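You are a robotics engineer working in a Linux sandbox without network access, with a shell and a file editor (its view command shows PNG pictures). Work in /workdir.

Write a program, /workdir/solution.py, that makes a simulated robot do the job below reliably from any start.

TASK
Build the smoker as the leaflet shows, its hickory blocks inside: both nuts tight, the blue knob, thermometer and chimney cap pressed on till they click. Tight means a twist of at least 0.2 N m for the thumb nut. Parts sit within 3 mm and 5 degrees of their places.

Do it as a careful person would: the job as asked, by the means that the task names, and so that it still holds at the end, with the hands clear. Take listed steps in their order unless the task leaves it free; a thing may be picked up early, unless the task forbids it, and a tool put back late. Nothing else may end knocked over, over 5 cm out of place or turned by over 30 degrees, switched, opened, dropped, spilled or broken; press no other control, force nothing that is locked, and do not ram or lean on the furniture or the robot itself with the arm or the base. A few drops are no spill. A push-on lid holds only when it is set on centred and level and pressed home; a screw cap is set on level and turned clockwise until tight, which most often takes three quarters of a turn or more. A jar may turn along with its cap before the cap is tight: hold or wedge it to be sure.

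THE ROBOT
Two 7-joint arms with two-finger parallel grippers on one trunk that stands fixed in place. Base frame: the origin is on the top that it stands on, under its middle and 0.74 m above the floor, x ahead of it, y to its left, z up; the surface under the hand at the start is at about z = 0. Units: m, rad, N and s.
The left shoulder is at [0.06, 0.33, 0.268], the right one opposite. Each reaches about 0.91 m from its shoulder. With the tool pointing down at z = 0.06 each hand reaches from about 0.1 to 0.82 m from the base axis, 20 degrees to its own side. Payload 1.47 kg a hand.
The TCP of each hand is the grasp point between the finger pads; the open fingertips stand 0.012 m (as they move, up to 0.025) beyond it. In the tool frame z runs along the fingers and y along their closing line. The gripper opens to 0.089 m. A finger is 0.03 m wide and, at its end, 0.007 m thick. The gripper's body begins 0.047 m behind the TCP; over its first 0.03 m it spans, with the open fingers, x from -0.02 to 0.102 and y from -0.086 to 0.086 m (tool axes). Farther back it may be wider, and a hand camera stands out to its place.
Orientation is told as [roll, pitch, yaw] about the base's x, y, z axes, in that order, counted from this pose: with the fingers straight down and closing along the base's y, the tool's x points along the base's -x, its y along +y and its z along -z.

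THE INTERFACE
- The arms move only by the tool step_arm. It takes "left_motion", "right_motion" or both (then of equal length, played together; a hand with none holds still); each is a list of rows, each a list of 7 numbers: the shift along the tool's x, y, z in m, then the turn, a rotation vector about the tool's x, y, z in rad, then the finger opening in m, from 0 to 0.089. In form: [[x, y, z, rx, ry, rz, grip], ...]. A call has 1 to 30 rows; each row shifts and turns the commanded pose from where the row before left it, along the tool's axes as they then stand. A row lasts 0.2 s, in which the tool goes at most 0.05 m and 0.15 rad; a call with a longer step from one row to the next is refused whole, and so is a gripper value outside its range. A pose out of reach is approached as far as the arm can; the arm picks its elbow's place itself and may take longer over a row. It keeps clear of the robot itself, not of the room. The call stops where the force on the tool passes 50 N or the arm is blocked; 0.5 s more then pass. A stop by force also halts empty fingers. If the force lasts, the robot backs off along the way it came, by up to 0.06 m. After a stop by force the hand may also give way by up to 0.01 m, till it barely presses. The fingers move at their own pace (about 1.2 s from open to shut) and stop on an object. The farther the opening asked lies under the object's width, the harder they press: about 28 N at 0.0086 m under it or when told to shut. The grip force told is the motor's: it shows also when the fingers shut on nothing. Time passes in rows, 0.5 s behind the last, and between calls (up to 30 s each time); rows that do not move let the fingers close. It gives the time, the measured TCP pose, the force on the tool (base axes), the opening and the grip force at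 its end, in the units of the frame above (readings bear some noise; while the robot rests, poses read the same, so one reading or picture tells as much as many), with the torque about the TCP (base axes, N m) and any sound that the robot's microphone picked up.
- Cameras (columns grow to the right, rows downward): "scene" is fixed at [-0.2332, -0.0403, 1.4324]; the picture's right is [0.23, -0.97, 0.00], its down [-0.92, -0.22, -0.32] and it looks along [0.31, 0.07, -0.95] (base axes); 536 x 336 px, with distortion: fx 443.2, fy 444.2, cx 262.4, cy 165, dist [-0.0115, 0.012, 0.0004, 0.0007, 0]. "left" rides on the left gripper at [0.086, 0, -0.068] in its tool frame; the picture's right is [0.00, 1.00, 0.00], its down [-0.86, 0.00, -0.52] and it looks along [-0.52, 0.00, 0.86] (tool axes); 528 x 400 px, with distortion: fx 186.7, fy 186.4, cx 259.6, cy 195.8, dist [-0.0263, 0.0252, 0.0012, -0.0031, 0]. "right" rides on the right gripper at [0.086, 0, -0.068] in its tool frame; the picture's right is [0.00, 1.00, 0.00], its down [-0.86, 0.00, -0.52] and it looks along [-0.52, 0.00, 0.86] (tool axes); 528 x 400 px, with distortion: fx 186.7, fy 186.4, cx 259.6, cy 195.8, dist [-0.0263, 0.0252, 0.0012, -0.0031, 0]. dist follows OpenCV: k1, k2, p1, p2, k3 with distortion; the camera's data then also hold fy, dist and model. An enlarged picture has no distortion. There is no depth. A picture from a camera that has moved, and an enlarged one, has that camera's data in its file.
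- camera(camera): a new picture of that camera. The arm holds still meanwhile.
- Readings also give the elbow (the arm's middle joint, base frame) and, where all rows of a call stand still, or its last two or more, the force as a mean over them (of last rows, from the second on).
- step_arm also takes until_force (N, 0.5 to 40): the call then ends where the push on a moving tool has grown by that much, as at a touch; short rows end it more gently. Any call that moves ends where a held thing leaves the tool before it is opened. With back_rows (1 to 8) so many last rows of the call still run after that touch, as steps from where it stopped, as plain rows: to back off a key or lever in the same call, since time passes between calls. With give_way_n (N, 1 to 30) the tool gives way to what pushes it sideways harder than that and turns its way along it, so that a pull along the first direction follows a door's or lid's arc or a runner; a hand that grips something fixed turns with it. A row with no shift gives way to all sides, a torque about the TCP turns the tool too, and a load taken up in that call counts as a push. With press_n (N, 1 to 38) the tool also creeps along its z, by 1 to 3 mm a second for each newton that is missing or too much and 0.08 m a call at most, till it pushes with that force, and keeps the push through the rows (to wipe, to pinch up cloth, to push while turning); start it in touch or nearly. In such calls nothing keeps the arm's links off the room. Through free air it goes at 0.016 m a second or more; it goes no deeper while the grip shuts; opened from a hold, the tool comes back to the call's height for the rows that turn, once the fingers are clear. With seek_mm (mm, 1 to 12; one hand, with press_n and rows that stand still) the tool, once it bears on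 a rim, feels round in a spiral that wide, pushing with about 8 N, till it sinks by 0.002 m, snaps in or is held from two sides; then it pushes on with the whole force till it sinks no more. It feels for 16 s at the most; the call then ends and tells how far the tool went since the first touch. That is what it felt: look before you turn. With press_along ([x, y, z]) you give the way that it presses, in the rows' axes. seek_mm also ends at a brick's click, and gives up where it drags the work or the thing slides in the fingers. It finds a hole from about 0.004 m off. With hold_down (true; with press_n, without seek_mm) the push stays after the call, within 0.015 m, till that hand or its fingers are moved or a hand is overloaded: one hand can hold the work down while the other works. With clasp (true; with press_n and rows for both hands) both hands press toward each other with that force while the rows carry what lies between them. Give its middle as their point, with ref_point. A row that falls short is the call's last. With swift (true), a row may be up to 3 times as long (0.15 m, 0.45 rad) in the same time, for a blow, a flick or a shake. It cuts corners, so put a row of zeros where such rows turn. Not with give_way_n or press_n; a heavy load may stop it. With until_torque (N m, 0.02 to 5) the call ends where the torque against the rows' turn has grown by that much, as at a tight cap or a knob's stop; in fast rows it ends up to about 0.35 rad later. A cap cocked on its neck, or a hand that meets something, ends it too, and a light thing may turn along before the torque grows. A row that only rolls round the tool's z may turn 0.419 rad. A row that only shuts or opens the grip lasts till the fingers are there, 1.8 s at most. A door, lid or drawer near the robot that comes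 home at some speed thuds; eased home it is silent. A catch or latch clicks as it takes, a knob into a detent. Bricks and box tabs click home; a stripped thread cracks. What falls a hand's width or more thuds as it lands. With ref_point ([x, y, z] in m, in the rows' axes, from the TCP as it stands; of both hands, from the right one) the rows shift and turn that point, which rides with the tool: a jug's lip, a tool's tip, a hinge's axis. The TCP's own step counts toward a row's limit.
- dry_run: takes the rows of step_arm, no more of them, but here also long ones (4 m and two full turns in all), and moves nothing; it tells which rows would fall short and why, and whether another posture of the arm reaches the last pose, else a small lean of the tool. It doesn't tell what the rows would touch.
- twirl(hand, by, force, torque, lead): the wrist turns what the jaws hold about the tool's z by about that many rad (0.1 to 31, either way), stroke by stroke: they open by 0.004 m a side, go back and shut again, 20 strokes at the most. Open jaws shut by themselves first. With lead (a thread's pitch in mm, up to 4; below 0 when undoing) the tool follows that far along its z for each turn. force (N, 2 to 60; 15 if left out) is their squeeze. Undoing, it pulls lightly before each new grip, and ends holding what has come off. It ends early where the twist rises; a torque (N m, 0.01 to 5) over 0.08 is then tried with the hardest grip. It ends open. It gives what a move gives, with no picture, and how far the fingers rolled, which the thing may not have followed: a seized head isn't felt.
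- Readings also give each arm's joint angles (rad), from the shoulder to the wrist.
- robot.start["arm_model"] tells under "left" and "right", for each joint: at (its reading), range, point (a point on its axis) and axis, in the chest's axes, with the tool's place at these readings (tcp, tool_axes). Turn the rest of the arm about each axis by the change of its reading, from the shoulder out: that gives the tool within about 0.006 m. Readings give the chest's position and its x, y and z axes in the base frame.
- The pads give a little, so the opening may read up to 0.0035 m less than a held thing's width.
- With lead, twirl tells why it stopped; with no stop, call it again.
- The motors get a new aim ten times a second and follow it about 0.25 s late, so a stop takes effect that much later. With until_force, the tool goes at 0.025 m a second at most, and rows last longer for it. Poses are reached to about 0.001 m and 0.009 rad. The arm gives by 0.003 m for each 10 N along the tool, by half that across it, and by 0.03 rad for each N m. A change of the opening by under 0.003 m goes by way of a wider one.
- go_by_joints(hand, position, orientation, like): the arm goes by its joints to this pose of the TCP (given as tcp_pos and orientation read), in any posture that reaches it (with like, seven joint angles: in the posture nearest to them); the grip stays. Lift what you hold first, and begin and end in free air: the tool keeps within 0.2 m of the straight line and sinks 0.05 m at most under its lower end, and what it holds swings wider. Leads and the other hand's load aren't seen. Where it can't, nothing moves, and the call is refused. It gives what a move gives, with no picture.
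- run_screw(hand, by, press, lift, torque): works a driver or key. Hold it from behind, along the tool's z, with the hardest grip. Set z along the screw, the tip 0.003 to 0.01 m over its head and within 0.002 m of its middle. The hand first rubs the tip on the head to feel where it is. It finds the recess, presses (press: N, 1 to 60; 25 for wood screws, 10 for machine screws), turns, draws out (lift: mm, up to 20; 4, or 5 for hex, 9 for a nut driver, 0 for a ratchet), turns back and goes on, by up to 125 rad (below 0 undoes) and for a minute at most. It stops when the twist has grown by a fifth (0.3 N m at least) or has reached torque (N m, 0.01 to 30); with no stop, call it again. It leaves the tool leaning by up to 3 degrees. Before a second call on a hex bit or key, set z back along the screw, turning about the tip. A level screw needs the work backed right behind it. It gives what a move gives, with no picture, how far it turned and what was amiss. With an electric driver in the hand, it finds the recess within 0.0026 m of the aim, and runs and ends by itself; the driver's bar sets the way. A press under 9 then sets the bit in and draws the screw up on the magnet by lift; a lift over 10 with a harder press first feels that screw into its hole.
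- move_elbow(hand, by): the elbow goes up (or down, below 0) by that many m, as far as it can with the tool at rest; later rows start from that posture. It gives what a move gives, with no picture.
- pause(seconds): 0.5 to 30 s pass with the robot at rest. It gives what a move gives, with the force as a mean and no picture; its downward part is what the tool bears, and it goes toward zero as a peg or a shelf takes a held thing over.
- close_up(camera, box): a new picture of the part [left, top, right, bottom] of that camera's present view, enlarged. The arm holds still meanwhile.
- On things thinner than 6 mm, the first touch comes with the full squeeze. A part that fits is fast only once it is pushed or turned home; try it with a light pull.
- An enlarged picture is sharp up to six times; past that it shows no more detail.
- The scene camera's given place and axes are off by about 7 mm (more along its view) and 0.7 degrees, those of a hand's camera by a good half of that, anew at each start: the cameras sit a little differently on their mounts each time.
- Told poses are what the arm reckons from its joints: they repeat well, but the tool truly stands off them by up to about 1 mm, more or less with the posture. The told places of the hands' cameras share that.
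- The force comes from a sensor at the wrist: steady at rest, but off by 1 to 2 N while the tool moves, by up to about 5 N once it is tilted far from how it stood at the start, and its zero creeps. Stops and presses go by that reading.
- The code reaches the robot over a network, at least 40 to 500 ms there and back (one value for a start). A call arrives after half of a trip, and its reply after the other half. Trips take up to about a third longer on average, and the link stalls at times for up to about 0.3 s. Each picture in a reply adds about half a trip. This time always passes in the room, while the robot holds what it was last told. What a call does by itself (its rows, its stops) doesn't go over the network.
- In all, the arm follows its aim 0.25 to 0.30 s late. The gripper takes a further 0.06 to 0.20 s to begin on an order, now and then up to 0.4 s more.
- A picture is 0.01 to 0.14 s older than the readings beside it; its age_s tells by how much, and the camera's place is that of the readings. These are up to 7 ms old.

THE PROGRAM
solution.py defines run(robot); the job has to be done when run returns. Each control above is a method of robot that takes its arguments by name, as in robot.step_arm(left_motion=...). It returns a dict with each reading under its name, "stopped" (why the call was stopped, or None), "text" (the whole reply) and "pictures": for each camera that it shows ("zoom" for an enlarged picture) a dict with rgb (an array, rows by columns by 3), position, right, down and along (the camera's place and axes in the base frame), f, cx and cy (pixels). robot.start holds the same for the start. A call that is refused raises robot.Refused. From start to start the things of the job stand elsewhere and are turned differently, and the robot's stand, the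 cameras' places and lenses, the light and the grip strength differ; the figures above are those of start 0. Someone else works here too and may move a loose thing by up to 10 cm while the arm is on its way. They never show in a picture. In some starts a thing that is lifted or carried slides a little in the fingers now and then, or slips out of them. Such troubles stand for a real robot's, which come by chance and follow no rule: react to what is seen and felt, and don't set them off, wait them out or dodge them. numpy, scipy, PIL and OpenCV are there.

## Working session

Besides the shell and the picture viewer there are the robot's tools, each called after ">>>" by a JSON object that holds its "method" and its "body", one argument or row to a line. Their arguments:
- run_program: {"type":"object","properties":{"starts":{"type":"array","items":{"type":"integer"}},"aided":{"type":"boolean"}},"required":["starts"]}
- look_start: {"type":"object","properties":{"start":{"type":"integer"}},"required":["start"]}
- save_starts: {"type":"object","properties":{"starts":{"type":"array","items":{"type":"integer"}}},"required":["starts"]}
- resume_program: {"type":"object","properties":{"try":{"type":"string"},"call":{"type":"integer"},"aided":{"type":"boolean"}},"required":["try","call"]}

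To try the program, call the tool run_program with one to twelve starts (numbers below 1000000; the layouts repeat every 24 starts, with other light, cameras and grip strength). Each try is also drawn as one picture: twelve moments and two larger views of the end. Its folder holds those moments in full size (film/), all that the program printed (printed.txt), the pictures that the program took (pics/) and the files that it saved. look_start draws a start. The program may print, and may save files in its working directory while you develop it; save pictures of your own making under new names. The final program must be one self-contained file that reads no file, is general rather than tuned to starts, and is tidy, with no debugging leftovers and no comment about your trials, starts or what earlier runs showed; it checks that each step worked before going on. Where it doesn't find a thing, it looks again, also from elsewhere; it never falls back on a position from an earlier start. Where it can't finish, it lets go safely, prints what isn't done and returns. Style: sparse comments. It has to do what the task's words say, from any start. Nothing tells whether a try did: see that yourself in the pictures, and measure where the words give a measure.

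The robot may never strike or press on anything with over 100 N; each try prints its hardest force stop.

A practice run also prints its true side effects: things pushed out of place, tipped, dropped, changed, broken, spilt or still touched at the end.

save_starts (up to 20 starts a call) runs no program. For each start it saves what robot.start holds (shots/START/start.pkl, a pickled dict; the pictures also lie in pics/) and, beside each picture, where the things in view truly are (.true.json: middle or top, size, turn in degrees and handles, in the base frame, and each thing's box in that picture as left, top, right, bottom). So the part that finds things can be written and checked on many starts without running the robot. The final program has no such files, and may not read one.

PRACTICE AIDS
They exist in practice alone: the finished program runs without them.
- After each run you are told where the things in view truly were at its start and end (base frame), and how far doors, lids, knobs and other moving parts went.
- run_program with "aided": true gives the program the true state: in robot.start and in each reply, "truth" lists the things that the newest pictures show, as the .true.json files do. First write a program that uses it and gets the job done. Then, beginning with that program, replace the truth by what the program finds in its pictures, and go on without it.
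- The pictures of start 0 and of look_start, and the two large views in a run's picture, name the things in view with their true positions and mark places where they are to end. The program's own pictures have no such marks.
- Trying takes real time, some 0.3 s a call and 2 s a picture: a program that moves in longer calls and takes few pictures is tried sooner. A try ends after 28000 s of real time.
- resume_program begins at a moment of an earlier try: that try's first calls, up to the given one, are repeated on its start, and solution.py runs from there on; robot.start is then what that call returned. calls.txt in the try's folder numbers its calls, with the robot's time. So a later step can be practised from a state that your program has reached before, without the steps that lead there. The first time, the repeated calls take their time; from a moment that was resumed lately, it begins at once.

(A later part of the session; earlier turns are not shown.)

>>> {"method": "run_program", "body": {
  "starts": [140,142,145,147,148,150,157,159,161,162,165,167]
}}

```text
start 140: the program ran to its end; ended at 1234 s after 563 calls; force stops 0; side effects: none; picture: runs/032_start140/film.png
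truly, at the start (base frame, m): smoker firebox middle [0.247, -0.012, 0.024], turned -97.0 degrees; wood pan middle [0.408, -0.114, 0.009], turned -93.0 degrees; hickory block middle [0.134, -0.176, 0.014], turned 6.0 degrees; hickory block middle [0.071, -0.123, 0.014], turned -78.0 degrees; hickory block middle [0.112, 0.005, 0.014], turned -166.0 degrees; hickory block middle [0.311, -0.233, 0.014], turned -47.0 degrees; smoker body middle [0.535, -0.338, 0.035], turned 174.0 degrees; drip pan middle [0.513, -0.125, 0.015], turned -90.0 degrees; half grate middle [0.411, 0.357, 0.012], turned 46.0 degrees; half grate middle [0.468, 0.225, 0.012], turned -77.0 degrees; smoker lid middle [0.27, 0.27, 0.033], turned -90.0 degrees; handle spacer middle [0.079, 0.103, 0.01], turned -9.0 degrees; handle spacer middle [0.147, 0.192, 0.01], turned 88.0 degrees; wooden handle bar middle [0.391, -0.26, 0.006], turned -68.0 degrees; chimney pipe middle [0.48, 0.131, 0.028], turned -122.0 degrees; thumb nut middle [0.487, 0.065, 0.008], turned -173.0 degrees
truly, at the end (base frame, m): smoker firebox middle [0.247, -0.012, 0.024], turned -97.0 degrees; smoker body middle [0.27, -0.014, 0.075], turned 83.0 degrees; drip pan middle [0.27, -0.013, 0.073], turned -97.0 degrees; half grate middle [0.266, -0.057, 0.102], turned 83.0 degrees; half grate middle [0.276, 0.028, 0.102], turned -97.0 degrees; smoker lid middle [0.27, -0.014, 0.136], turned -98.0 degrees; handle spacer middle [0.275, 0.021, 0.132], turned -47.0 degrees; handle spacer middle [0.266, -0.049, 0.132], turned -151.0 degrees; wooden handle bar middle [0.27, -0.014, 0.148], turned -97.0 degrees; chimney pipe middle [0.298, -0.082, 0.15], turned -144.0 degrees; thumb nut middle [0.266, -0.048, 0.161], turned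 -160.0 degrees; thumb nut middle [0.275, 0.021, 0.161], turned 33.0 degrees; chimney cap middle [0.298, -0.082, 0.185], turned -90.0 degrees; dial thermometer middle [0.242, 0.051, 0.132], turned -154.0 degrees; air knob middle [0.182, -0.003, 0.03], turned -148.0 degrees; white twine spool middle [0.38, 0.472, 0.02], turned -90.0 degrees
the left hand did not get to the block
the body slipped out of the fingers
the drip pan slipped out of the fingers
the drip pan slipped out of the fingers
The smoker is built.

start 142: the program ran to its end; ended at 1432 s after 672 calls; force stops 0; side effects: none; picture: runs/032_start142/film.png
truly, at the start (base frame, m): smoker firebox middle [0.286, 0.017, 0.024], turned -93.0 degrees; wood pan middle [0.425, -0.082, 0.009], turned -92.0 degrees; hickory block middle [0.13, -0.017, 0.014], turned 139.0 degrees; hickory block middle [0.299, -0.141, 0.014], turned 159.0 degrees; hickory block middle [0.1, -0.187, 0.014], turned -129.0 degrees; hickory block middle [0.33, 0.18, 0.014], turned -3.0 degrees; smoker body middle [0.431, -0.274, 0.035], turned -78.0 degrees; drip pan middle [0.513, -0.075, 0.015], turned -90.0 degrees; half grate middle [0.459, 0.412, 0.012], turned 169.0 degrees; half grate middle [0.455, 0.253, 0.012], turned 48.0 degrees; smoker lid middle [0.263, 0.325, 0.033], turned -90.0 degrees; handle spacer middle [0.261, 0.177, 0.01], turned 160.0 degrees; handle spacer middle [0.091, 0.18, 0.01], turned 34.0 degrees; wooden handle bar middle [0.191, -0.217, 0.006], turned 22.0 degrees; chimney pipe middle [0.445, 0.126, 0.028], turned 41.0 degrees; thumb nut middle [0.16, 0.046, 0.008], turned -152.0 degrees
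truly, at the end (base frame, m): smoker firebox middle [0.286, 0.017, 0.024], turned -93.0 degrees; wood pan middle [0.309, 0.016, 0.023], turned -93.0 degrees; hickory block middle [0.31, 0.031, 0.032], turned -91.0 degrees; smoker body middle [0.308, 0.015, 0.075], turned -93.0 degrees; drip pan middle [0.308, 0.015, 0.073], turned -93.0 degrees; half grate middle [0.307, -0.026, 0.102], turned -93.0 degrees; half grate middle [0.311, 0.058, 0.102], turned 87.0 degrees; smoker lid middle [0.308, 0.015, 0.136], turned -94.0 degrees; handle spacer middle [0.31, 0.05, 0.132], turned 169.0 degrees; handle spacer middle [0.306, -0.02, 0.132], turned -132.0 degrees; wooden handle bar middle [0.307, 0.015, 0.148], turned -94.0 degrees; chimney pipe middle [0.34, -0.052, 0.15], turned 23.0 degrees; thumb nut middle [0.31, 0.05, 0.161], turned -167.0 degrees; thumb nut middle [0.306, -0.02, 0.161], turned 82.0 degrees; chimney cap middle [0.34, -0.052, 0.185], turned -178.0 degrees; dial thermometer middle [0.276, 0.077, 0.132], turned 42.0 degrees
the wood pan slipped out of the fingers
the grate slipped out of the fingers
the spacer slipped out of the fingers
the nut slipped out of the fingers
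The smoker is built.

start 145: the program ran to its end; ended at 1026 s after 478 calls; force stops 0; side effects: none; picture: runs/032_start145/film.png
truly, at the start (base frame, m): smoker firebox middle [0.238, 0.175, 0.024], turned -90.0 degrees; wood pan middle [0.379, 0.098, 0.009], turned -85.0 degrees; hickory block middle [0.116, -0.053, 0.014], turned 71.0 degrees; hickory block middle [0.112, 0.016, 0.014], turned -24.0 degrees; hickory block middle [0.283, 0.008, 0.014], turned -90.0 degrees; hickory block middle [0.098, 0.157, 0.014], turned -158.0 degrees; smoker body middle [0.406, -0.136, 0.035], turned -157.0 degrees; drip pan middle [0.463, 0.084, 0.015], turned -95.0 degrees; half grate middle [0.391, 0.573, 0.012], turned 166.0 degrees; half grate middle [0.427, 0.413, 0.012], turned -84.0 degrees; smoker lid middle [0.22, 0.47, 0.033], turned -90.0 degrees; handle spacer middle [0.004, 0.227, 0.01], turned -38.0 degrees; handle spacer middle [0.309, 0.542, 0.01], turned -62.0 degrees; wooden handle bar middle [0.243, -0.137, 0.006], turned -82.0 degrees; thumb nut middle [0.312, 0.315, 0.008], turned 2.0 degrees; thumb nut middle [0.435, 0.218, 0.008], turned 55.0 degrees
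truly, at the end (base frame, m): smoker firebox middle [0.238, 0.175, 0.024], turned -90.0 degrees; wood pan middle [0.26, 0.176, 0.023], turned -90.0 degrees; hickory block middle [0.26, 0.191, 0.032], turned 90.0 degrees; smoker body middle [0.261, 0.176, 0.075], turned -90.0 degrees; drip pan middle [0.261, 0.177, 0.073], turned -90.0 degrees; half grate middle [0.262, 0.135, 0.102], turned -90.0 degrees; half grate middle [0.262, 0.217, 0.102], turned -90.0 degrees; smoker lid middle [0.26, 0.176, 0.136], turned -90.0 degrees; handle spacer middle [0.261, 0.211, 0.132], turned 6.0 degrees; handle spacer middle [0.261, 0.141, 0.132], turned -166.0 degrees; wooden handle bar middle [0.261, 0.176, 0.148], turned -89.0 degrees; chimney pipe middle [0.297, 0.113, 0.15], turned 115.0 degrees; thumb nut middle [0.261, 0.141, 0.161], turned -175.0 degrees; thumb nut middle [0.26, 0.211, 0.161], turned -48.0 degrees; chimney cap middle [0.297, 0.113, 0.185], turned 153.0 degrees; air knob middle [0.172, 0.175, 0.03], turned -152.0 degrees
The smoker is built.

start 147: the program ran to its end; ended at 1171 s after 504 calls; force stops 0; side effects: none; picture: runs/032_start147/film.png
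truly, at the start (base frame, m): smoker firebox middle [0.226, -0.028, 0.024], turned -91.0 degrees; wood pan middle [0.376, -0.091, 0.009], turned -87.0 degrees; hickory block middle [0.329, -0.218, 0.014], turned 0.0 degrees; hickory block middle [0.183, -0.403, 0.014], turned 89.0 degrees; hickory block middle [0.266, -0.15, 0.014], turned -89.0 degrees; hickory block middle [0.213, -0.308, 0.014], turned 88.0 degrees; smoker body middle [0.418, -0.33, 0.035], turned -172.0 degrees; drip pan middle [0.462, -0.069, 0.015], turned -81.0 degrees; half grate middle [0.378, 0.288, 0.012], turned -93.0 degrees; half grate middle [0.425, 0.16, 0.012], turned -93.0 degrees; smoker lid middle [0.234, 0.278, 0.033], turned -87.0 degrees; handle spacer middle [0.508, 0.291, 0.01], turned -21.0 degrees; wooden handle bar middle [0.008, -0.136, 0.006], turned 51.0 degrees; chimney pipe middle [0.059, 0.131, 0.028], turned 41.0 degrees; thumb nut middle [0.369, 0.077, 0.008], turned -52.0 degrees; chimney cap middle [0.09, 0.051, 0.015], turned -89.0 degrees
truly, at the end (base frame, m): smoker firebox middle [0.226, -0.028, 0.024], turned -91.0 degrees; wood pan middle [0.249, -0.029, 0.023], turned -91.0 degrees; hickory block middle [0.249, -0.014, 0.032], turned -91.0 degrees; hickory block middle [0.25, 0.016, 0.032], turned -91.0 degrees; smoker body middle [0.247, -0.027, 0.075], turned 89.0 degrees; drip pan middle [0.248, -0.028, 0.073], turned -91.0 degrees; half grate middle [0.247, -0.069, 0.102], turned -91.0 degrees; half grate middle [0.248, 0.014, 0.102], turned -91.0 degrees; smoker lid middle [0.247, -0.028, 0.136], turned -91.0 degrees; handle spacer middle [0.246, -0.063, 0.132], turned -84.0 degrees; handle spacer middle [0.247, 0.007, 0.132], turned -98.0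 degrees; wooden handle bar middle [0.247, -0.028, 0.148], turned 89.0 degrees; chimney pipe middle [0.282, -0.093, 0.15], turned -4.0 degrees; thumb nut middle [0.248, 0.007, 0.161], turned -150.0 degrees; thumb nut middle [0.247, -0.063, 0.161], turned 141.0 degrees; chimney cap middle [0.282, -0.093, 0.185], turned -90.0 degrees
the fingers missed the knob
The smoker is built.

start 148: the program ran to its end; ended at 1061 s after 478 calls; force stops 0; side effects: none; picture: runs/032_start148/film.png
truly, at the start (base frame, m): smoker firebox middle [0.288, 0.125, 0.024], turned -90.0 degrees; wood pan middle [0.426, 0.02, 0.009], turned -95.0 degrees; hickory block middle [0.267, -0.089, 0.014], turned -60.0 degrees; hickory block middle [0.12, 0.163, 0.014], turned 13.0 degrees; hickory block middle [0.602, -0.06, 0.014], turned -11.0 degrees; hickory block middle [0.155, 0.05, 0.014], turned 151.0 degrees; smoker body middle [0.427, -0.167, 0.035], turned -82.0 degrees; drip pan middle [0.508, 0.035, 0.015], turned -93.0 degrees; half grate middle [0.465, 0.454, 0.012], turned -86.0 degrees; half grate middle [0.422, 0.351, 0.012], turned -89.0 degrees; smoker lid middle [0.281, 0.359, 0.033], turned -90.0 degrees; handle spacer middle [0.134, 0.237, 0.01], turned -119.0 degrees; wooden handle bar middle [0.155, -0.218, 0.006], turned -7.0 degrees; chimney pipe middle [0.532, 0.345, 0.028], turned 21.0 degrees; thumb nut middle [0.441, 0.141, 0.008], turned 149.0 degrees; thumb nut middle [0.442, 0.198, 0.008], turned 141.0 degrees
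truly, at the end (base frame, m): smoker firebox middle [0.288, 0.125, 0.024], turned -90.0 degrees; wood pan middle [0.311, 0.125, 0.023], turned -90.0 degrees; hickory block middle [0.311, 0.079, 0.032], turned 90.0 degrees; smoker body middle [0.309, 0.124, 0.075], turned -90.0 degrees; drip pan middle [0.31, 0.126, 0.073], turned -90.0 degrees; half grate middle [0.31, 0.082, 0.102], turned -90.0 degrees; half grate middle [0.31, 0.166, 0.102], turned -90.0 degrees; smoker lid middle [0.309, 0.125, 0.136], turned -89.0 degrees; handle spacer middle [0.31, 0.089, 0.132], turned -22.0 degrees; wooden handle bar middle [0.31, 0.125, 0.148], turned -89.0 degrees; chimney pipe middle [0.346, 0.062, 0.15], turned -159.0 degrees; thumb nut middle [0.309, 0.16, 0.161], turned -177.0 degrees; thumb nut middle [0.31, 0.09, 0.161], turned 175.0 degrees; chimney cap middle [0.346, 0.062, 0.185], turned 94.0 degrees; dial thermometer middle [0.273, 0.185, 0.133], turned -32.0 degrees; air knob middle [0.222, 0.125, 0.03], turned 131.0 degrees
The smoker is built.

start 150: the program ran to its end; ended at 1110 s after 527 calls; force stops 0; side effects: none; picture: runs/032_start150/film.png
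truly, at the start (base frame, m): smoker firebox middle [0.294, 0.317, 0.024], turned -88.0 degrees; wood pan middle [0.434, 0.234, 0.009], turned -87.0 degrees; hickory block middle [0.218, 0.188, 0.014], turned -98.0 degrees; hickory block middle [0.144, 0.278, 0.014], turned 168.0 degrees; hickory block middle [0.536, 0.06, 0.014], turned 28.0 degrees; hickory block middle [0.133, 0.132, 0.014], turned 11.0 degrees; smoker body middle [0.429, 0.024, 0.035], turned -91.0 degrees; drip pan middle [0.513, 0.225, 0.015], turned -90.0 degrees; half grate middle [0.418, 0.67, 0.012], turned -92.0 degrees; half grate middle [0.394, 0.529, 0.012], turned 138.0 degrees; smoker lid middle [0.128, 0.611, 0.033], turned -170.0 degrees; handle spacer middle [0.434, 0.342, 0.01], turned -134.0 degrees; handle spacer middle [0.499, 0.605, 0.01], turned 82.0 degrees; wooden handle bar middle [0.241, 0.068, 0.006], turned -103.0 degrees; thumb nut middle [0.092, 0.218, 0.008], turned 142.0 degrees; thumb nut middle [0.523, 0.399, 0.008], turned 144.0 degrees
truly, at the end (base frame, m): smoker firebox middle [0.294, 0.317, 0.024], turned -88.0 degrees; wood pan middle [0.316, 0.319, 0.023], turned -88.0 degrees; hickory block middle [0.315, 0.365, 0.032], turned -88.0 degrees; hickory block middle [0.32, 0.273, 0.032], turned -89.0 degrees; smoker body middle [0.316, 0.318, 0.075], turned -88.0 degrees; drip pan middle [0.316, 0.318, 0.073], turned -88.0 degrees; half grate middle [0.318, 0.276, 0.102], turned -88.0 degrees; half grate middle [0.315, 0.36, 0.102], turned 92.0 degrees; smoker lid middle [0.316, 0.318, 0.136], turned -87.0 degrees; handle spacer middle [0.314, 0.353, 0.132], turned -131.0 degrees; handle spacer middle [0.317, 0.283, 0.132], turned 55.0 degrees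; wooden handle bar middle [0.316, 0.318, 0.148], turned -87.0 degrees; chimney pipe middle [0.355, 0.257, 0.15], turned -117.0 degrees; thumb nut middle [0.317, 0.283, 0.161], turned 179.0 degrees; thumb nut middle [0.314, 0.353, 0.161], turned 47.0 degrees; chimney cap middle [0.355, 0.257, 0.185], turned 105.0 degrees
the block slipped out of the fingers
The smoker is built.

start 157: the program ran to its end; ended at 1688 s after 904 calls; force stops 0; side effects: none; picture: runs/032_start157/film.png
truly, at the start (base frame, m): smoker firebox middle [0.27, 0.028, 0.024], turned -93.0 degrees; wood pan middle [0.422, -0.055, 0.009], turned -104.0 degrees; hickory block middle [0.117, -0.165, 0.014], turned 73.0 degrees; hickory block middle [0.082, -0.085, 0.014], turned 139.0 degrees; hickory block middle [0.304, -0.25, 0.014], turned 16.0 degrees; hickory block middle [0.279, -0.174, 0.014], turned 130.0 degrees; smoker body middle [0.56, -0.338, 0.035], turned -2.0 degrees; drip pan middle [0.512, -0.047, 0.015], turned -93.0 degrees; half grate middle [0.425, 0.412, 0.012], turned 40.0 degrees; half grate middle [0.486, 0.194, 0.012], turned -175.0 degrees; smoker lid middle [0.245, 0.363, 0.033], turned 4.0 degrees; handle spacer middle [0.172, 0.147, 0.01], turned -176.0 degrees; handle spacer middle [0.109, 0.171, 0.01], turned 9.0 degrees; wooden handle bar middle [0.163, -0.253, 0.006], turned 158.0 degrees; chimney pipe middle [0.444, 0.085, 0.028], turned 114.0 degrees; thumb nut middle [0.298, 0.16, 0.008], turned 113.0 degrees
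truly, at the end (base frame, m): smoker firebox middle [0.27, 0.028, 0.024], turned -92.0 degrees; wood pan middle [0.422, -0.055, 0.009], turned -104.0 degrees; hickory block middle [0.117, -0.165, 0.014], turned 73.0 degrees; hickory block middle [0.082, -0.085, 0.014], turned 139.0 degrees; hickory block middle [0.304, -0.25, 0.014], turned 16.0 degrees; hickory block middle [0.279, -0.174, 0.014], turned 130.0 degrees; smoker body middle [0.56, -0.338, 0.035], turned -2.0 degrees; drip pan middle [0.512, -0.047, 0.015], turned -93.0 degrees; half grate middle [0.425, 0.412, 0.012], turned 40.0 degrees; half grate middle [0.486, 0.194, 0.012], turned -175.0 degrees; smoker lid middle [0.245, 0.363, 0.033], turned 4.0 degrees; handle spacer middle [0.172, 0.147, 0.01], turned -176.0 degrees; handle spacer middle [0.109, 0.171, 0.01], turned 9.0 degrees; wooden handle bar middle [0.163, -0.253, 0.006], turned 158.0 degrees; chimney pipe middle [0.444, 0.085, 0.028], turned 114.0 degrees; thumb nut middle [0.298, 0.16, 0.008], turned 113.0 degrees
the knob does not go into its place
the knob does not go into its place
the knob does not go into its place
the knob does not go into its place
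the right arm was stopped: it fell short
the knob does not go into its place
the knob does not go into its place
the right arm was stopped: it fell short
the knob does not go into its place
the knob does not go into its place
the right arm was stopped: it fell short
the smoker is not where it was
the smoker is not where it was
Stopped: the knob could not be fitted. Not fitted: knob, wood pan, block, block, block, block, body, drip pan, grate, grate, lid, spacer, spacer, bar, nut, nut, thermometer, pipe, cap.

start 159: the program ran to its end; ended at 1194 s after 537 calls; force stops 0; side effects: none; picture: runs/032_start159/film.png
truly, at the start (base frame, m): smoker firebox middle [0.298, -0.069, 0.024], turned -89.0 degrees; wood pan middle [0.427, -0.125, 0.009], turned -90.0 degrees; hickory block middle [0.07, -0.177, 0.014], turned -148.0 degrees; hickory block middle [0.289, -0.2, 0.014], turned -164.0 degrees; hickory block middle [0.066, -0.074, 0.014], turned 113.0 degrees; hickory block middle [0.266, -0.365, 0.014], turned 157.0 degrees; smoker body middle [0.583, -0.301, 0.035], turned 12.0 degrees; drip pan middle [0.505, -0.064, 0.015], turned -90.0 degrees; half grate middle [0.343, 0.315, 0.012], turned -77.0 degrees; half grate middle [0.492, 0.18, 0.012], turned -10.0 degrees; smoker lid middle [0.141, 0.188, 0.033], turned 3.0 degrees; handle spacer middle [0.289, 0.099, 0.01], turned -107.0 degrees; handle spacer middle [0.115, 0.017, 0.01], turned 161.0 degrees; wooden handle bar middle [0.383, -0.244, 0.006], turned 3.0 degrees; chimney pipe middle [0.385, 0.175, 0.028], turned -18.0 degrees; thumb nut middle [0.538, 0.328, 0.008], turned -56.0 degrees
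truly, at the end (base frame, m): smoker firebox middle [0.298, -0.069, 0.024], turned -89.0 degrees; wood pan middle [0.321, -0.068, 0.023], turned -89.0 degrees; hickory block middle [0.319, -0.024, 0.032], turned -89.0 degrees; smoker body middle [0.319, -0.068, 0.075], turned 91.0 degrees; drip pan middle [0.319, -0.068, 0.073], turned -89.0 degrees; half grate middle [0.32, -0.111, 0.102], turned -89.0 degrees; half grate middle [0.318, -0.025, 0.102], turned -89.0 degrees; smoker lid middle [0.32, -0.069, 0.136], turned -89.0 degrees; handle spacer middle [0.319, -0.034, 0.132], turned -114.0 degrees; handle spacer middle [0.321, -0.104, 0.132], turned 157.0 degrees; wooden handle bar middle [0.321, -0.069, 0.148], turned 91.0 degrees; chimney pipe middle [0.357, -0.133, 0.15], turned -48.0 degrees; thumb nut middle [0.321, -0.104, 0.161], turned -171.0 degrees; thumb nut middle [0.32, -0.034, 0.161], turned -137.0 degrees; chimney cap middle [0.357, -0.133, 0.185], turned -71.0 degrees; dial thermometer middle [0.283, -0.009, 0.133], turned 114.0 degrees
the fingers missed the block
the drip pan slipped out of the fingers
the pipe slipped out of the fingers
The smoker is built.

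start 161: the program ran to its end; ended at 1901 s after 1087 calls; force stops 0; side effects: sm lid is still touched; picture: runs/032_start161/film.png
truly, at the start (base frame, m): smoker firebox middle [0.218, -0.021, 0.024], turned -87.0 degrees; wood pan middle [0.38, -0.115, 0.009], turned -90.0 degrees; hickory block middle [0.309, -0.186, 0.014], turned -25.0 degrees; hickory block middle [0.09, -0.224, 0.014], turned -39.0 degrees; hickory block middle [0.306, 0.14, 0.014], turned -88.0 degrees; hickory block middle [0.445, 0.034, 0.014], turned 168.0 degrees; smoker body middle [0.439, -0.33, 0.035], turned 153.0 degrees; drip pan middle [0.452, -0.13, 0.015], turned -90.0 degrees; half grate middle [0.467, 0.333, 0.012], turned 95.0 degrees; half grate middle [0.42, 0.2, 0.012], turned -107.0 degrees; smoker lid middle [0.252, 0.275, 0.033], turned -87.0 degrees; handle spacer middle [0.055, 0.15, 0.01], turned -138.0 degrees; handle spacer middle [0.195, -0.164, 0.01], turned 15.0 degrees; wooden handle bar middle [0.258, -0.295, 0.006], turned 173.0 degrees; chimney pipe middle [0.082, 0.206, 0.028], turned 101.0 degrees; thumb nut middle [0.413, 0.104, 0.008], turned -134.0 degrees
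truly, at the end (base frame, m): smoker firebox middle [0.219, -0.02, 0.024], turned -87.0 degrees; wood pan middle [0.242, -0.019, 0.023], turned -87.0 degrees; hickory block middle [0.241, -0.004, 0.032], turned -86.0 degrees; hickory block middle [0.244, -0.065, 0.032], turned -87.0 degrees; hickory block middle [0.239, 0.026, 0.032], turned -87.0 degrees; hickory block middle [0.242, -0.034, 0.032], turned -86.0 degrees; smoker body middle [0.143, -0.053, 0.07], turned 37.0 degrees; drip pan middle [0.142, -0.053, 0.067], turned -143.0 degrees; half grate middle [0.101, -0.079, 0.082], turned 37.0 degrees; half grate middle [0.164, -0.03, 0.108], turned -143.0 degrees; smoker lid middle [0.102, -0.028, 0.122], turned -142.0 degrees; handle spacer middle [0.077, -0.049, 0.108], turned -61.0 degrees; handle spacer middle [0.129, -0.008, 0.129], turned -37.0 degrees; wooden handle bar middle [0.096, -0.028, 0.133], turned 38.0 degrees; chimney pipe middle [0.082, 0.206, 0.028], turned 101.0 degrees; thumb nut middle [0.413, 0.104, 0.008], turned -134.0 degrees
the smoker is not where it was
the left arm was stopped: stopped in row 1 (left hand): the force on the tool changed by as much as was asked; the commanded pose now lies on the row's line, as far along as the tool got
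the smoker is not where it was
the smoker is not where it was
the smoker is not where it was
the smoker is not where it was
the smoker is not where it was
the smoker is not where it was
the smoker is not where it was
the smoker is not where it was
the smoker is not where it was
the smoker is not where it was
the smoker is not where it was
Stopped: the nut could not be fitted. Not fitted: nut, nut, thermometer, pipe, cap.

start 162: the program ran to its end; ended at 1054 s after 507 calls; force stops 0; side effects: none; picture: runs/032_start162/film.png
truly, at the start (base frame, m): smoker firebox middle [0.288, 0.425, 0.024], turned -90.0 degrees; wood pan middle [0.429, 0.31, 0.009], turned -76.0 degrees; hickory block middle [0.067, 0.436, 0.014], turned 148.0 degrees; hickory block middle [0.279, 0.203, 0.014], turned 129.0 degrees; hickory block middle [0.53, 0.17, 0.014], turned -21.0 degrees; hickory block middle [0.153, 0.303, 0.014], turned 167.0 degrees; smoker body middle [0.411, 0.12, 0.035], turned -94.0 degrees; drip pan middle [0.513, 0.325, 0.015], turned -90.0 degrees; half grate middle [0.455, 0.767, 0.012], turned -114.0 degrees; half grate middle [0.414, 0.649, 0.012], turned -86.0 degrees; smoker lid middle [0.272, 0.674, 0.033], turned -91.0 degrees; handle spacer middle [0.228, 0.557, 0.01], turned 171.0 degrees; handle spacer middle [0.438, 0.548, 0.01], turned -160.0 degrees; wooden handle bar middle [0.279, 0.064, 0.006], turned 146.0 degrees; chimney pipe middle [0.528, 0.6, 0.028], turned 12.0 degrees; thumb nut middle [0.506, 0.529, 0.008], turned 173.0 degrees
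truly, at the end (base frame, m): smoker firebox middle [0.288, 0.425, 0.024], turned -90.0 degrees; wood pan middle [0.309, 0.425, 0.023], turned 91.0 degrees; hickory block middle [0.31, 0.41, 0.032], turned 91.0 degrees; hickory block middle [0.308, 0.439, 0.032], turned 91.0 degrees; hickory block middle [0.31, 0.379, 0.032], turned -89.0 degrees; hickory block middle [0.308, 0.469, 0.032], turned 90.0 degrees; smoker body middle [0.309, 0.426, 0.075], turned -90.0 degrees; drip pan middle [0.31, 0.425, 0.073], turned 90.0 degrees; half grate middle [0.309, 0.384, 0.102], turned -90.0 degrees; half grate middle [0.31, 0.467, 0.102], turned -90.0 degrees; smoker lid middle [0.308, 0.426, 0.136], turned -90.0 degrees; handle spacer middle [0.309, 0.461, 0.132], turned 127.0 degrees; handle spacer middle [0.309, 0.391, 0.132], turned -175.0 degrees; wooden handle bar middle [0.309, 0.425, 0.148], turned -90.0 degrees; chimney pipe middle [0.344, 0.361, 0.15], turned -62.0 degrees; thumb nut middle [0.308, 0.461, 0.161], turned -168.0 degrees
the left arm was stopped: it fell short
the right hand cannot take the block this way
The smoker is built.

start 165: the program ran to its end; ended at 1122 s after 481 calls; force stops 0; side effects: none; picture: runs/032_start165/film.png
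truly, at the start (base frame, m): smoker firebox middle [0.295, 0.34, 0.024], turned -92.0 degrees; wood pan middle [0.426, 0.232, 0.009], turned -89.0 degrees; hickory block middle [0.264, -0.02, 0.014], turned 24.0 degrees; hickory block middle [0.299, 0.099, 0.014], turned -117.0 degrees; hickory block middle [0.556, 0.047, 0.014], turned -57.0 degrees; hickory block middle [0.302, 0.179, 0.014], turned 78.0 degrees; smoker body middle [0.445, 0.038, 0.035], turned -86.0 degrees; drip pan middle [0.513, 0.225, 0.015], turned -90.0 degrees; half grate middle [0.423, 0.711, 0.012], turned -124.0 degrees; half grate middle [0.431, 0.553, 0.012], turned -97.0 degrees; smoker lid middle [0.176, 0.602, 0.033], turned 163.0 degrees; handle spacer middle [0.157, 0.249, 0.01], turned 111.0 degrees; handle spacer middle [0.537, 0.429, 0.01], turned 159.0 degrees; chimney pipe middle [0.16, 0.456, 0.028], turned 103.0 degrees; thumb nut middle [0.228, 0.469, 0.008], turned -76.0 degrees; thumb nut middle [0.322, 0.503, 0.008], turned 28.0 degrees
truly, at the end (base frame, m): smoker firebox middle [0.295, 0.34, 0.024], turned -92.0 degrees; wood pan middle [0.317, 0.34, 0.023], turned -93.0 degrees; hickory block middle [0.317, 0.354, 0.032], turned -93.0 degrees; hickory block middle [0.315, 0.295, 0.032], turned -92.0 degrees; hickory block middle [0.319, 0.385, 0.032], turned 88.0 degrees; smoker body middle [0.315, 0.34, 0.075], turned -92.0 degrees; drip pan middle [0.317, 0.34, 0.073], turned 87.0 degrees; half grate middle [0.314, 0.298, 0.102], turned -93.0 degrees; half grate middle [0.318, 0.382, 0.102], turned -92.0 degrees; smoker lid middle [0.316, 0.34, 0.136], turned -92.0 degrees; handle spacer middle [0.317, 0.375, 0.132], turned 170.0 degrees; handle spacer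 middle [0.315, 0.305, 0.132], turned -13.0 degrees; wooden handle bar middle [0.316, 0.339, 0.148], turned -92.0 degrees; chimney pipe middle [0.349, 0.275, 0.15], turned 41.0 degrees; thumb nut middle [0.317, 0.375, 0.161], turned -92.0 degrees; thumb nut middle [0.314, 0.305, 0.161], turned -145.0 degrees
the fingers missed the block
The smoker is built.

start 167: the program ran to its end; ended at 1246 s after 483 calls; force stops 0; side effects: none; picture: runs/032_start167/film.png
truly, at the start (base frame, m): smoker firebox middle [0.238, 0.175, 0.024], turned -90.0 degrees; wood pan middle [0.38, 0.08, 0.009], turned -92.0 degrees; hickory block middle [0.278, 0.353, 0.014], turned 51.0 degrees; hickory block middle [0.495, -0.094, 0.014], turned 63.0 degrees; hickory block middle [0.23, 0.036, 0.014], turned 154.0 degrees; hickory block middle [0.131, 0.015, 0.014], turned 56.0 degrees; smoker body middle [0.316, -0.118, 0.035], turned 104.0 degrees; drip pan middle [0.465, 0.059, 0.015], turned -87.0 degrees; half grate middle [0.255, 0.505, 0.012], turned -2.0 degrees; half grate middle [0.375, 0.4, 0.012], turned -90.0 degrees; smoker lid middle [0.056, 0.485, 0.033], turned 13.0 degrees; handle spacer middle [0.376, 0.283, 0.01], turned 14.0 degrees; handle spacer middle [0.418, 0.493, 0.01], turned 87.0 degrees; wooden handle bar middle [0.079, -0.166, 0.006], turned 155.0 degrees; chimney pipe middle [0.365, 0.218, 0.028], turned -48.0 degrees; thumb nut middle [0.366, 0.505, 0.008], turned 90.0 degrees
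truly, at the end (base frame, m): smoker firebox middle [0.238, 0.175, 0.024], turned -90.0 degrees; wood pan middle [0.261, 0.176, 0.023], turned -90.0 degrees; hickory block middle [0.261, 0.19, 0.032], turned -90.0 degrees; hickory block middle [0.26, 0.129, 0.032], turned 90.0 degrees; smoker body middle [0.259, 0.176, 0.075], turned 90.0 degrees; drip pan middle [0.26, 0.177, 0.073], turned -90.0 degrees; half grate middle [0.26, 0.134, 0.102], turned 90.0 degrees; half grate middle [0.26, 0.218, 0.102], turned -90.0 degrees; smoker lid middle [0.259, 0.176, 0.136], turned -90.0 degrees; handle spacer middle [0.259, 0.21, 0.132], turned -76.0 degrees; handle spacer middle [0.259, 0.14, 0.132], turned 23.0 degrees; wooden handle bar middle [0.259, 0.175, 0.148], turned -90.0 degrees; chimney pipe middle [0.295, 0.111, 0.15], turned -92.0 degrees; thumb nut middle [0.259, 0.141, 0.161], turned -56.0 degrees; thumb nut middle [0.259, 0.211, 0.161], turned -138.0 degrees; chimney cap middle [0.295, 0.111, 0.185], turned 93.0 degrees
The smoker is built.
```

```bash
cd /workdir && cp -r src dev/src_032; head -60 runs/032_start157/log.txt | cut -d']' -f2- | sed 's/  */ /g' | cut -c1-230; echo; dev/lg 032_start161 13 15 200 | head -50
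```

```text
 search firebox 0.88 body 0.82 lid 0.99 drip pan 0.94 wood pan 0.83 | rest drip pan 0.80 | missing ['grate', 'bar', 'pipe', 'thermometer', 'cap', 'knob', 'nut', 'spacer', 'block']
 calibration right firebox [-0.1 1.1 -8.2 -7.8 -2.8 -4.6] [ 292.7 25.8 0. -0. -0. -1619. ] [0.61 0.61 0.55 0.64]
 make way right 0.088 0.27 [ 0.46 -0.33 0.32]
 calibration left firebox [ 2.5 -4.2 0.8 2.9 4.7 1.3] [ 292.6 26.2 0. -0. -0. -1618.6] [0.66 0.72 0.73 0.69]
 search firebox 1.11 body 1.37 lid 1.26 drip pan 1.44 wood pan 1.40 grate 1.56 grate 1.35 bar 1.23 pipe 1.56 thermometer 1.40 cap 1.57 knob 1.45 nut 1.59 nut 1.56 spacer 1.40 spacer 1.30 block 1.31 block 1.07 block 0.99 block 1.07
 STEP 0
 PLAN knob [0.041, -0.21] right lean -20 w 0.026 direct 1.745 2.372
 make way left 0.067 0.27 [0.46 0.33 0.32]
 fit001_measure_knob [-0.17 1.4 0. 0. 0. 0. ] sup 0.745 col 0.03
 gripped 25.7 [-0.1 -0.1 -0.3]
 fit002_load_knob [-0.25 0.9 -0.09 -0. 0. 0. ] sup 0.709 y 0.61
 fit003_load_knob [ 0.1 0. -0.9 0. -4.9 0. ] sup 0.758 y 0.61
 fit004_smoker_firebox [ 0.1 2.6 0. 0. 0. -9.3] sup 0.545 0.545 [ 291.7 26.4 1522.6]
 touch 5 [ 0.2 -0.1 -3.9 -1.9 -0. 2.5] [-0.3 0.2 -0.3] []
 touch 8 [-0.1 0. -5.1 -1.9 -0. 2.5] [-0.2 0.1 -0.4] []
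 touch 16 [-0. 0.1 -7.1 -1.9 -0. 2.5] [-0.3 0.1 -0.3] []
 touch 26 [ -0. 0.1 -10.9 -1.9 -0. 2.5] [-0.3 0.1 -0.2] []
 fit005_load_knob [ 0.5 0. -1.1 0.1 -29.3 -0. ] sup 0.761 y 0.61
 fit006_smoker_firebox [ 0.19 0. 0. 0. 0. -0.81] sup 0.534 0.534 [ 291.7 26.6 1521.8]
 touch 5 [ 0.2 0.4 -4.7 -1.9 -0. 3.3] [-0.3 0.1 -0.3] []
 touch 8 [ 0.1 0.3 -4.4 -1.9 -0. 3.3] [-0.3 0. -0.3] []
 touch 16 [-0.2 0. -7.9 -1.9 -0. 3.3] [-0.3 0.3 -0.4] []
 touch 26 [ -0.2 0.1 -10.7 -1.9 -0. 3.3] [-0.1 0.1 -0.5] []
 fit007_load_knob [ 1.1 0. -1.4 0.1 -36.7 -0. ] sup 0.767 y 0.61
 fit008_smoker_firebox [-0.01 0.11 0. 0. 0. 0.06] sup 0.521 0.521 [ 291.6 26.6 1521.8]
 touch 5 [ 0.6 -0.1 -4.4 -1.9 -0. 3.3] [-0.3 0.4 -0.2] []
 touch 8 [-0. -0.2 -5.4 -1.9 -0. 3.3] [-0.3 0.2 -0.4] []
 touch 16 [ 0.1 -0.2 -7.3 -1.9 -0. 3.3] [-0.2 0.3 -0.5] []
 touch 26 [ 0.1 -0.1 -11.1 -1.9 -0. 3.3] [-0.2 0.3 -0.3] []
 TROUBLE the knob does not go into its place [] [387.1 24.4 99.9]
 search bar 1.39 cap 1.43 block 1.38 block 1.36 | rest | missing ['knob']
 fallen 1.45 (43 -210 10) 0 | 1.14 (43 -209 10) 180 | 0.96 (43 -208 13) 90 | 0.11 (35 -23 13) 90 | 0.05 (241 -36 27) 90 | 0.00 (45 -7 10) 180
 route gap/hills/pillar/other right [ 9.2 227.7 -10.3 293.5] 3.428 2
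 CLOSE close010_knob [ 43.5 -209.2 10.1] tilt 2.597 sup 0.611 hue 0.003 3 [(3, 50), (3, 50), (174, 36), (174, 35), (90, 4), (88, 4), (91, 2), (88, 9)]
 PLAN knob [0.044, -0.209] left lean -30 w 0.026 direct 2.998 2.427
 make way right 0.044 0.27 [ 0.46 -0.33 0.32]
 fit011_measure_knob [ 0.92 -0.93 0. 0. 0. 0. ] sup 0.746 col 0.025
 gripped 25.7 [-0.3 -0.6 0.9]
 fit012_load_knob [ 0.4 0.33 0.23 -0. 0. -0. ] sup 0.751 y -0.127
 fit013_load_knob [ 0.5 -0. -0.3 -0. -23.8 -0. ] sup 0.742 y -0.127
 fit014_smoker_firebox [-0.3 -1.4 0. 0. 0. 2.9] sup 0.624 0.624 [ 293. 26.3 1524.8]
 touch 5 [ 1.1 0.3 -5. -1.7 0. -3.4] [ 0. -0.5 0.3] []
 touch 8 [ 1.1 0.2 -6.1 0. 2. -2.4] [ 0.4 -0.3 0.5] []
 touch 16 [ 1.2 0.4 -8.2 0. 2. -2.4] [ 0.3 -0.5 0.5] []
 touch 26 [ 1.1 -0.6 -12.1 0. 2. -2.4] [ 0.1 -0.4 0.3] []
 fit015_load_knob [ 0.6 -0. -0.3 -0. -26. 0. ] sup 0.749 y -0.127
 fit016_smoker_firebox [ 0.14 -0.28 0. 0. 0. 0.54] sup 0.638 0.638 [ 293.3 26.4 1525.3]
 touch 5 [ 0.9 -0. -5.2 0. 2. -2.9] [0.1 0. 0.8] []
 seek [ -2.8 0.8 -19.4 -5.2 3.1 -23.9] [1.6 1.5 6.1] ['the left tool went since the first touch: [0.0029, -0.0009, 0.0]']
 touch 5 [ 1.3 0.1 -7.1 -0. -1.1 18. ] [ 0.2 -0.4 1.1] []
 seek [ -1.9 -0.6 -19.7 1.8 -7. 12. ] [-0.9 1.8 6.3] ['the left tool went since the first touch: [0.0032, 0.0015, -0.0001]']
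 touch 5 [-0.1 0.6 -7.5 0. 3. 9. ] [ 0. -0.5 0.3] []
 fit017_load_knob [ 0.6 0. -0.2 -0. -26.8 -0. ] sup 0.739 y -0.127
 fit018_smoker_firebox [ 0.21 0.38 0. 0. 0. -1.66] sup 0.609 0.609 [ 292.9 26.6 1523.7]
 touch 5 [ 0.5 -0.5 -5.1 -3.5 -3. -2.2] [-0.2 -0.1 0.4] []
 seek [ -2.6 -1.7 -19.7 -5.2 -4. -10.2] [-1. 3.5 9.2] ['the left tool went since the first touch: [0.003, 0.0011, 0.0]']
 touch 5 [ 0.9 0.8 -7.6 1.8 2. 10. ] [ 0.4 -0.1 0.2] []
 seek [ -3. -0.4 -19.7 6.1 0. 2.5] [-0.5 1.9 8.8] ['the left tool went since the first touch: [0.0034, 0.0014, 0.0]']
 touch 5 [ 1.2 -0.1 -8.4 -1.7 0. 6. ] [0.4 0.3 0.5] []
 TROUBLE the knob does not go into its place [] [394.4 23.7 95. ]

 STEP 13
 PLAN bar [0.259, -0.296] left lean -10 w 0.022 direct 0.551 0.055
 fit082_measure_bar [ 1.94 -0.09 0. 0. 0. 0.12] sup 0.707 col 0.044
 gripped 21.8 [-0.1 0.2 -0.2]
 fit083_load_bar [ 0.24 -0.6 0.04 -0. -0. -1.81] sup 0.658 y -0.36
 fit084_load_bar [-0.5 0. 0.6 0. -6.3 -0. ] sup 0.728 y -0.36
 fit085_smoker_lid [ 0.94 -0.07 0. 0. 0. -0.71] sup 0.629 0.661 [ 240.9 -21.1 -1519.1]
 touch 5 [ 0.08 -0.18 0.24 1.97 0. 1.9 ] [0.2 0.2 0.1] [': F']
 fit086_measure_bar [-0.59 0.46 0. 0. 0. 0.97] sup 0.648 col 0.062
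 STEP 14
 PLAN nut [0.12, 0.119] right lean 0 w 0.026 direct 0.793 1.281
 fit087_measure_nut [0.37 0.25 0. 0. 0. 0. ] sup 0.777 col 0.026
 gripped 26.6 [ 0.3 -0.2 0.2]
 fit088_load_nut [ 0.6 0.36 0. 0. 0. -0. ] sup 0.814 y -0.139
 route gap/hills/pillar/other right [ 30. 1000. 60.2 6.7] 0.54 2
 fit089_load_nut [ 0.26 -0. -0.24 -0. -0.17 -0. ] sup 0.814 y -0.139
 fit090_smoker_lid [-1.4 5.3 0. 0. 0. 2.6] sup 0.182 0.182 [ 246.1 -19.5 -1516.5]
 TROUBLE the smoker is not where it was [] [239.4 14.4 217.9]
 smoker search [ -1.8 -34.1 0. 0. 0. 1578.6] 0.203 0.226
 smoker search [ 0.8 -32. 0. 0. 0. 1578.2] 0.206 0.277
 search pipe 1.55 | rest | missing ['nut']
 fallen 1.62 (120 119 8) 0 | 1.10 (119 119 8) 180 | 0.76 (174 -76 135) 90 | 0.70 (185 -71 135) 90 | 0.67 (120 123 13) 90 | 0.56 (196 -66 135) 90
 CLOSE close094_nut [120.6 119. 9. ] tilt 1.495 sup 0.734 hue 0.02 3 [(1, 84), (1, 84), (179, -7), (174, -18), (89, -2), (87, 1), (88, -4), (89, -3)]
 PLAN nut [0.121, 0.119] left lean 0 w 0.026 direct 1.744 1.274
 fit095_measure_nut [1.05 0.12 0. 0. 0. 0. ] sup 0.767 col 0.028
 TROUBLE the left arm was stopped: : the force on the tool changed by as much as was asked; the commanded pose now lies on the row's line, as far along as the tool got ['stopped in row 1 (left hand): 
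 search pipe 1.54 | rest | missing ['nut']
 fallen 1.61 (120 119 8) 0 | 1.10 (119 119 8) 180 | 0.77 (176 -93 76) 90 | 0.75 (189 -66 135) 90 | 0.72 (175 -112 28) 90 | 0.71 (179 -69 135) 90
 CLOSE close097_nut [120.7 119.2 8.8] tilt 1.48 sup 0.738 hue 0.021 3 [(1, 84), (1, 84), (177, -10), (179, 41), (90, -11), (85, -6), (86, -9), (82, -4)]
 PLAN nut [0.121, 0.119] right lean 0 w 0.026 direct 0.777 3.871
 fit098_measure_nut [ 0.66 -0.53 0. 0. 0. 0. ] sup 0.768 col 0.03
 gripped 26.6 [0.6 0.4 0.1]
 fit099_load_nut [ 0.85 -0.03 0. 0. 0. 0. ] sup 0.796 y -0.241
 route gap/hills/pillar/other right [ 30. 1000. 60.5 7.1] 0.529 2
 fit100_load_nut [-0.1 -0. 0. 0. 5.7 0. ] sup 0.795 y -0.241
 fit101_smoker_lid [ 6.1 8.9 0. 0. 0. 30.5] sup 0.152 0.147 [ 250.1 -26.8 -1488.7]
 TROUBLE the smoker is not where it was [] [239. 13.6 217. ]
 smoker search [ -6.8 -35. 0. 0. 0. 1551.6] 0.182 0.201
 smoker search [ -6.9 -28. 0. 0. 0. 1542.8] 0.194 0.196
 search pipe 1.53 | rest | missing ['nut']
 fallen 1.61 (121 119 8) 0 | 1.09 (120 119 8) 180 | 0.84 (134 -133 13) 90 | 0.84 (188 -66 135) 90 | 0.77 (159 -118 13) 90 | 0.76 (180 -70 135) 90
 CLOSE close105_nut [121.1 119.2 8.9] tilt 1.485 sup 0.74 hue 0.021 3 [(1, 87), (1, 87), (180, -7), (170, -26), (89, -1), (87, -3), (90, -4), (90, -4)]
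 PLAN nut [0.121, 0.119] right lean 0 w 0.026 RELAY 0.773 0.021
 fit106_measure_nut [ 0.71 -0.35 0. 0. 0. 0. ] sup 0.767 col 0.026
 gripped 26.6 [ 0.3 0.1 -0.2]
 fit107_load_nut [ 0.54 -0.51 -0. -0. 0. 0. ] sup 0.788 y -0.272
 route gap/hills/pillar/other right [ 30. 1000. 60.9 7.5] 0.462 2
 fit108_load_nut [-0. 0. -0. 0. 4.2 0. ] sup 0.82 y -0.272
 touch 5 [-0.88 -0.06 -0. -0. 0. -1.42] [0.3 0.1 0.5] [': F']
 PLAN nut [0.393, -0.027] left lean 0 w 0.026 direct 0.003 1.274
```

View /workdir/runs/032_start161/film.png

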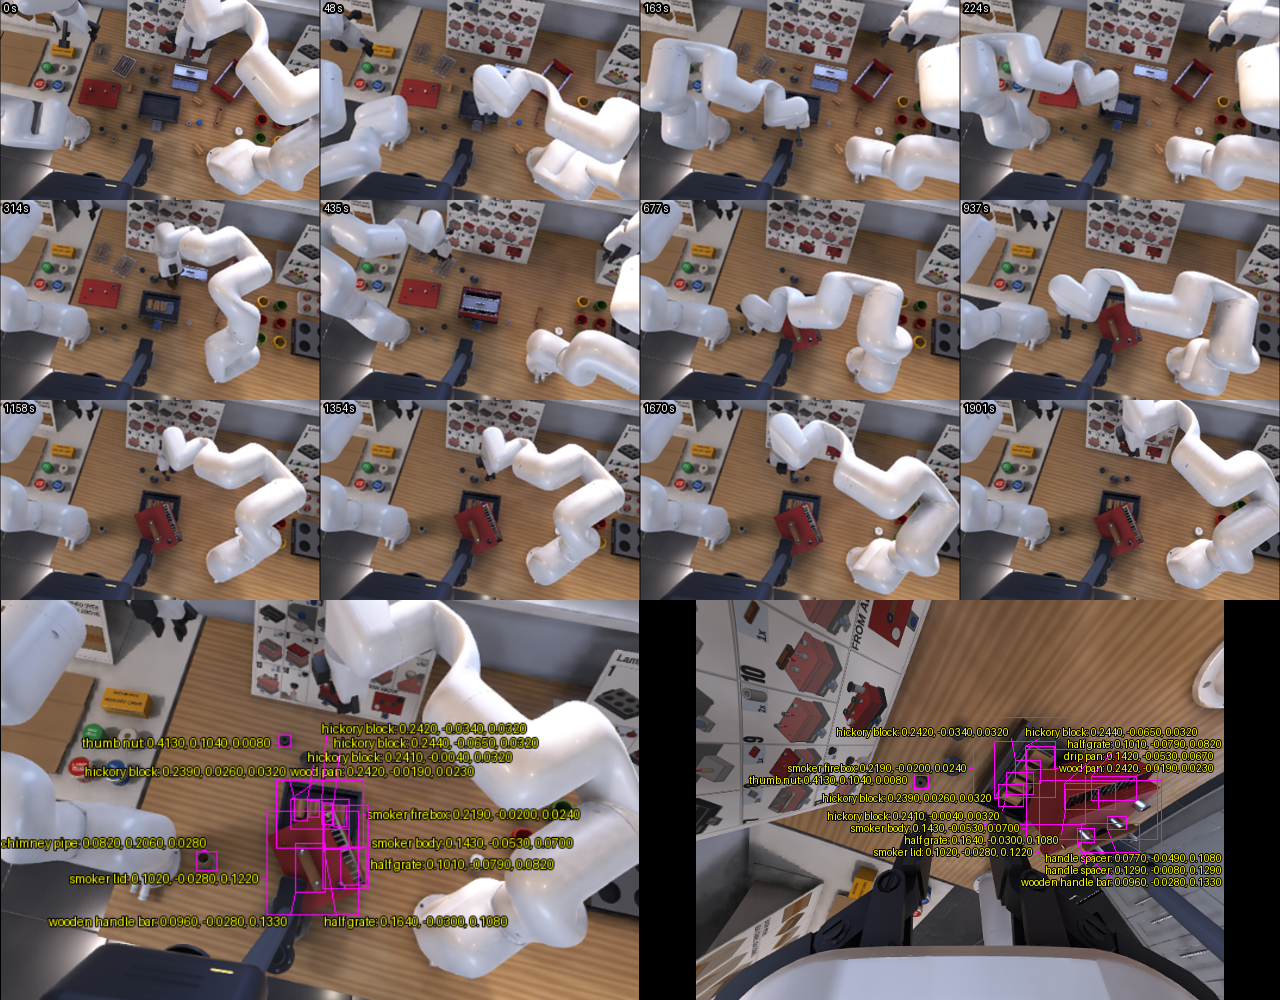

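```bash
cd /workdir && grep -n -A12 "fit086" runs/032_start161/log.txt | sed 's/  */ /g' | cut -c1-200; cat dev/lc; sed -n 1,3p runs/032_start161/calls.txt | cut -c1-300; ls runs/032_start161/film runs/032_start161/pics | head -30
```

```text
168:[374 664 1373] fit086_measure_bar [-0.59 0.46 0. 0. 0. 0.97] sup 0.648 col 0.062
169-[374 664 1373] STEP 14
170-[374 664 1374] PLAN nut [0.12, 0.119] right lean 0 w 0.026 direct 0.793 1.281
171-[374 664 1375] make way left 0.009 0.254 [0.46 0.33 0.32]
172-[379 675 1397] fit087_measure_nut [0.37 0.25 0. 0. 0. 0. ] sup 0.777 col 0.026
173-[383 681 1404] gripped 26.6 [ 0.3 -0.2 0.2]
174-[384 681 1405] fit088_load_nut [ 0.6 0.36 0. 0. 0. -0. ] sup 0.814 y -0.139
175-[385 683 1409] route gap/hills/pillar/other right [ 30. 1000. 60.2 6.7] 0.54 2
176-[386 687 1414] make way left 0.215 0.227 [0.41 0.33 0.32]
177-[390 692 1423] fit089_load_nut [ 0.26 -0. -0.24 -0. -0.17 -0. ] sup 0.814 y -0.139
178-[391 692 1426] fit090_smoker_lid [-1.4 5.3 0. 0. 0. 2.6] sup 0.182 0.182 [ 246.1 -19.5 -1516.5]
179-[391 692 1426] TROUBLE the smoker is not where it was [] [239.4 14.4 217.9]
180-[404 712 1458] smoker search [ -1.8 -34.1 0. 0. 0. 1578.6] 0.203 0.226
#!/usr/bin/env python3
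import sys,re
r,a,b=sys.argv[1],int(sys.argv[2]),int(sys.argv[3]); w=int(sys.argv[4]) if len(sys.argv)>4 else 240
print('==',r)
for l in open('/workdir/runs/%s/log.txt'%r):
    m=re.match(r'\[(\d+) ',l)
    if m and a<=int(m[1])<=b: print(re.sub(' +',' ',l.rstrip())[:w])
1 4.5 s go_by_joints
2 4.7 s close_up
3 6.5 s go_by_joints
runs/032_start161/film:
00_0s.png
01_48s.png
02_163s.png
03_224s.png
04_314s.png
05_435s.png
06_677s.png
07_937s.png
08_1158s.png
09_1354s.png
10_1670s.png
11_1901s.png

runs/032_start161/pics:
000_left.json
000_left.png
000_right.json
000_right.png
000_scene.json
000_scene.png
002_zoom.json
002_zoom.png
005_zoom.json
005_zoom.png
007_zoom.json
007_zoom.png
009_zoom.json
009_zoom.png
012_zoom.json
```

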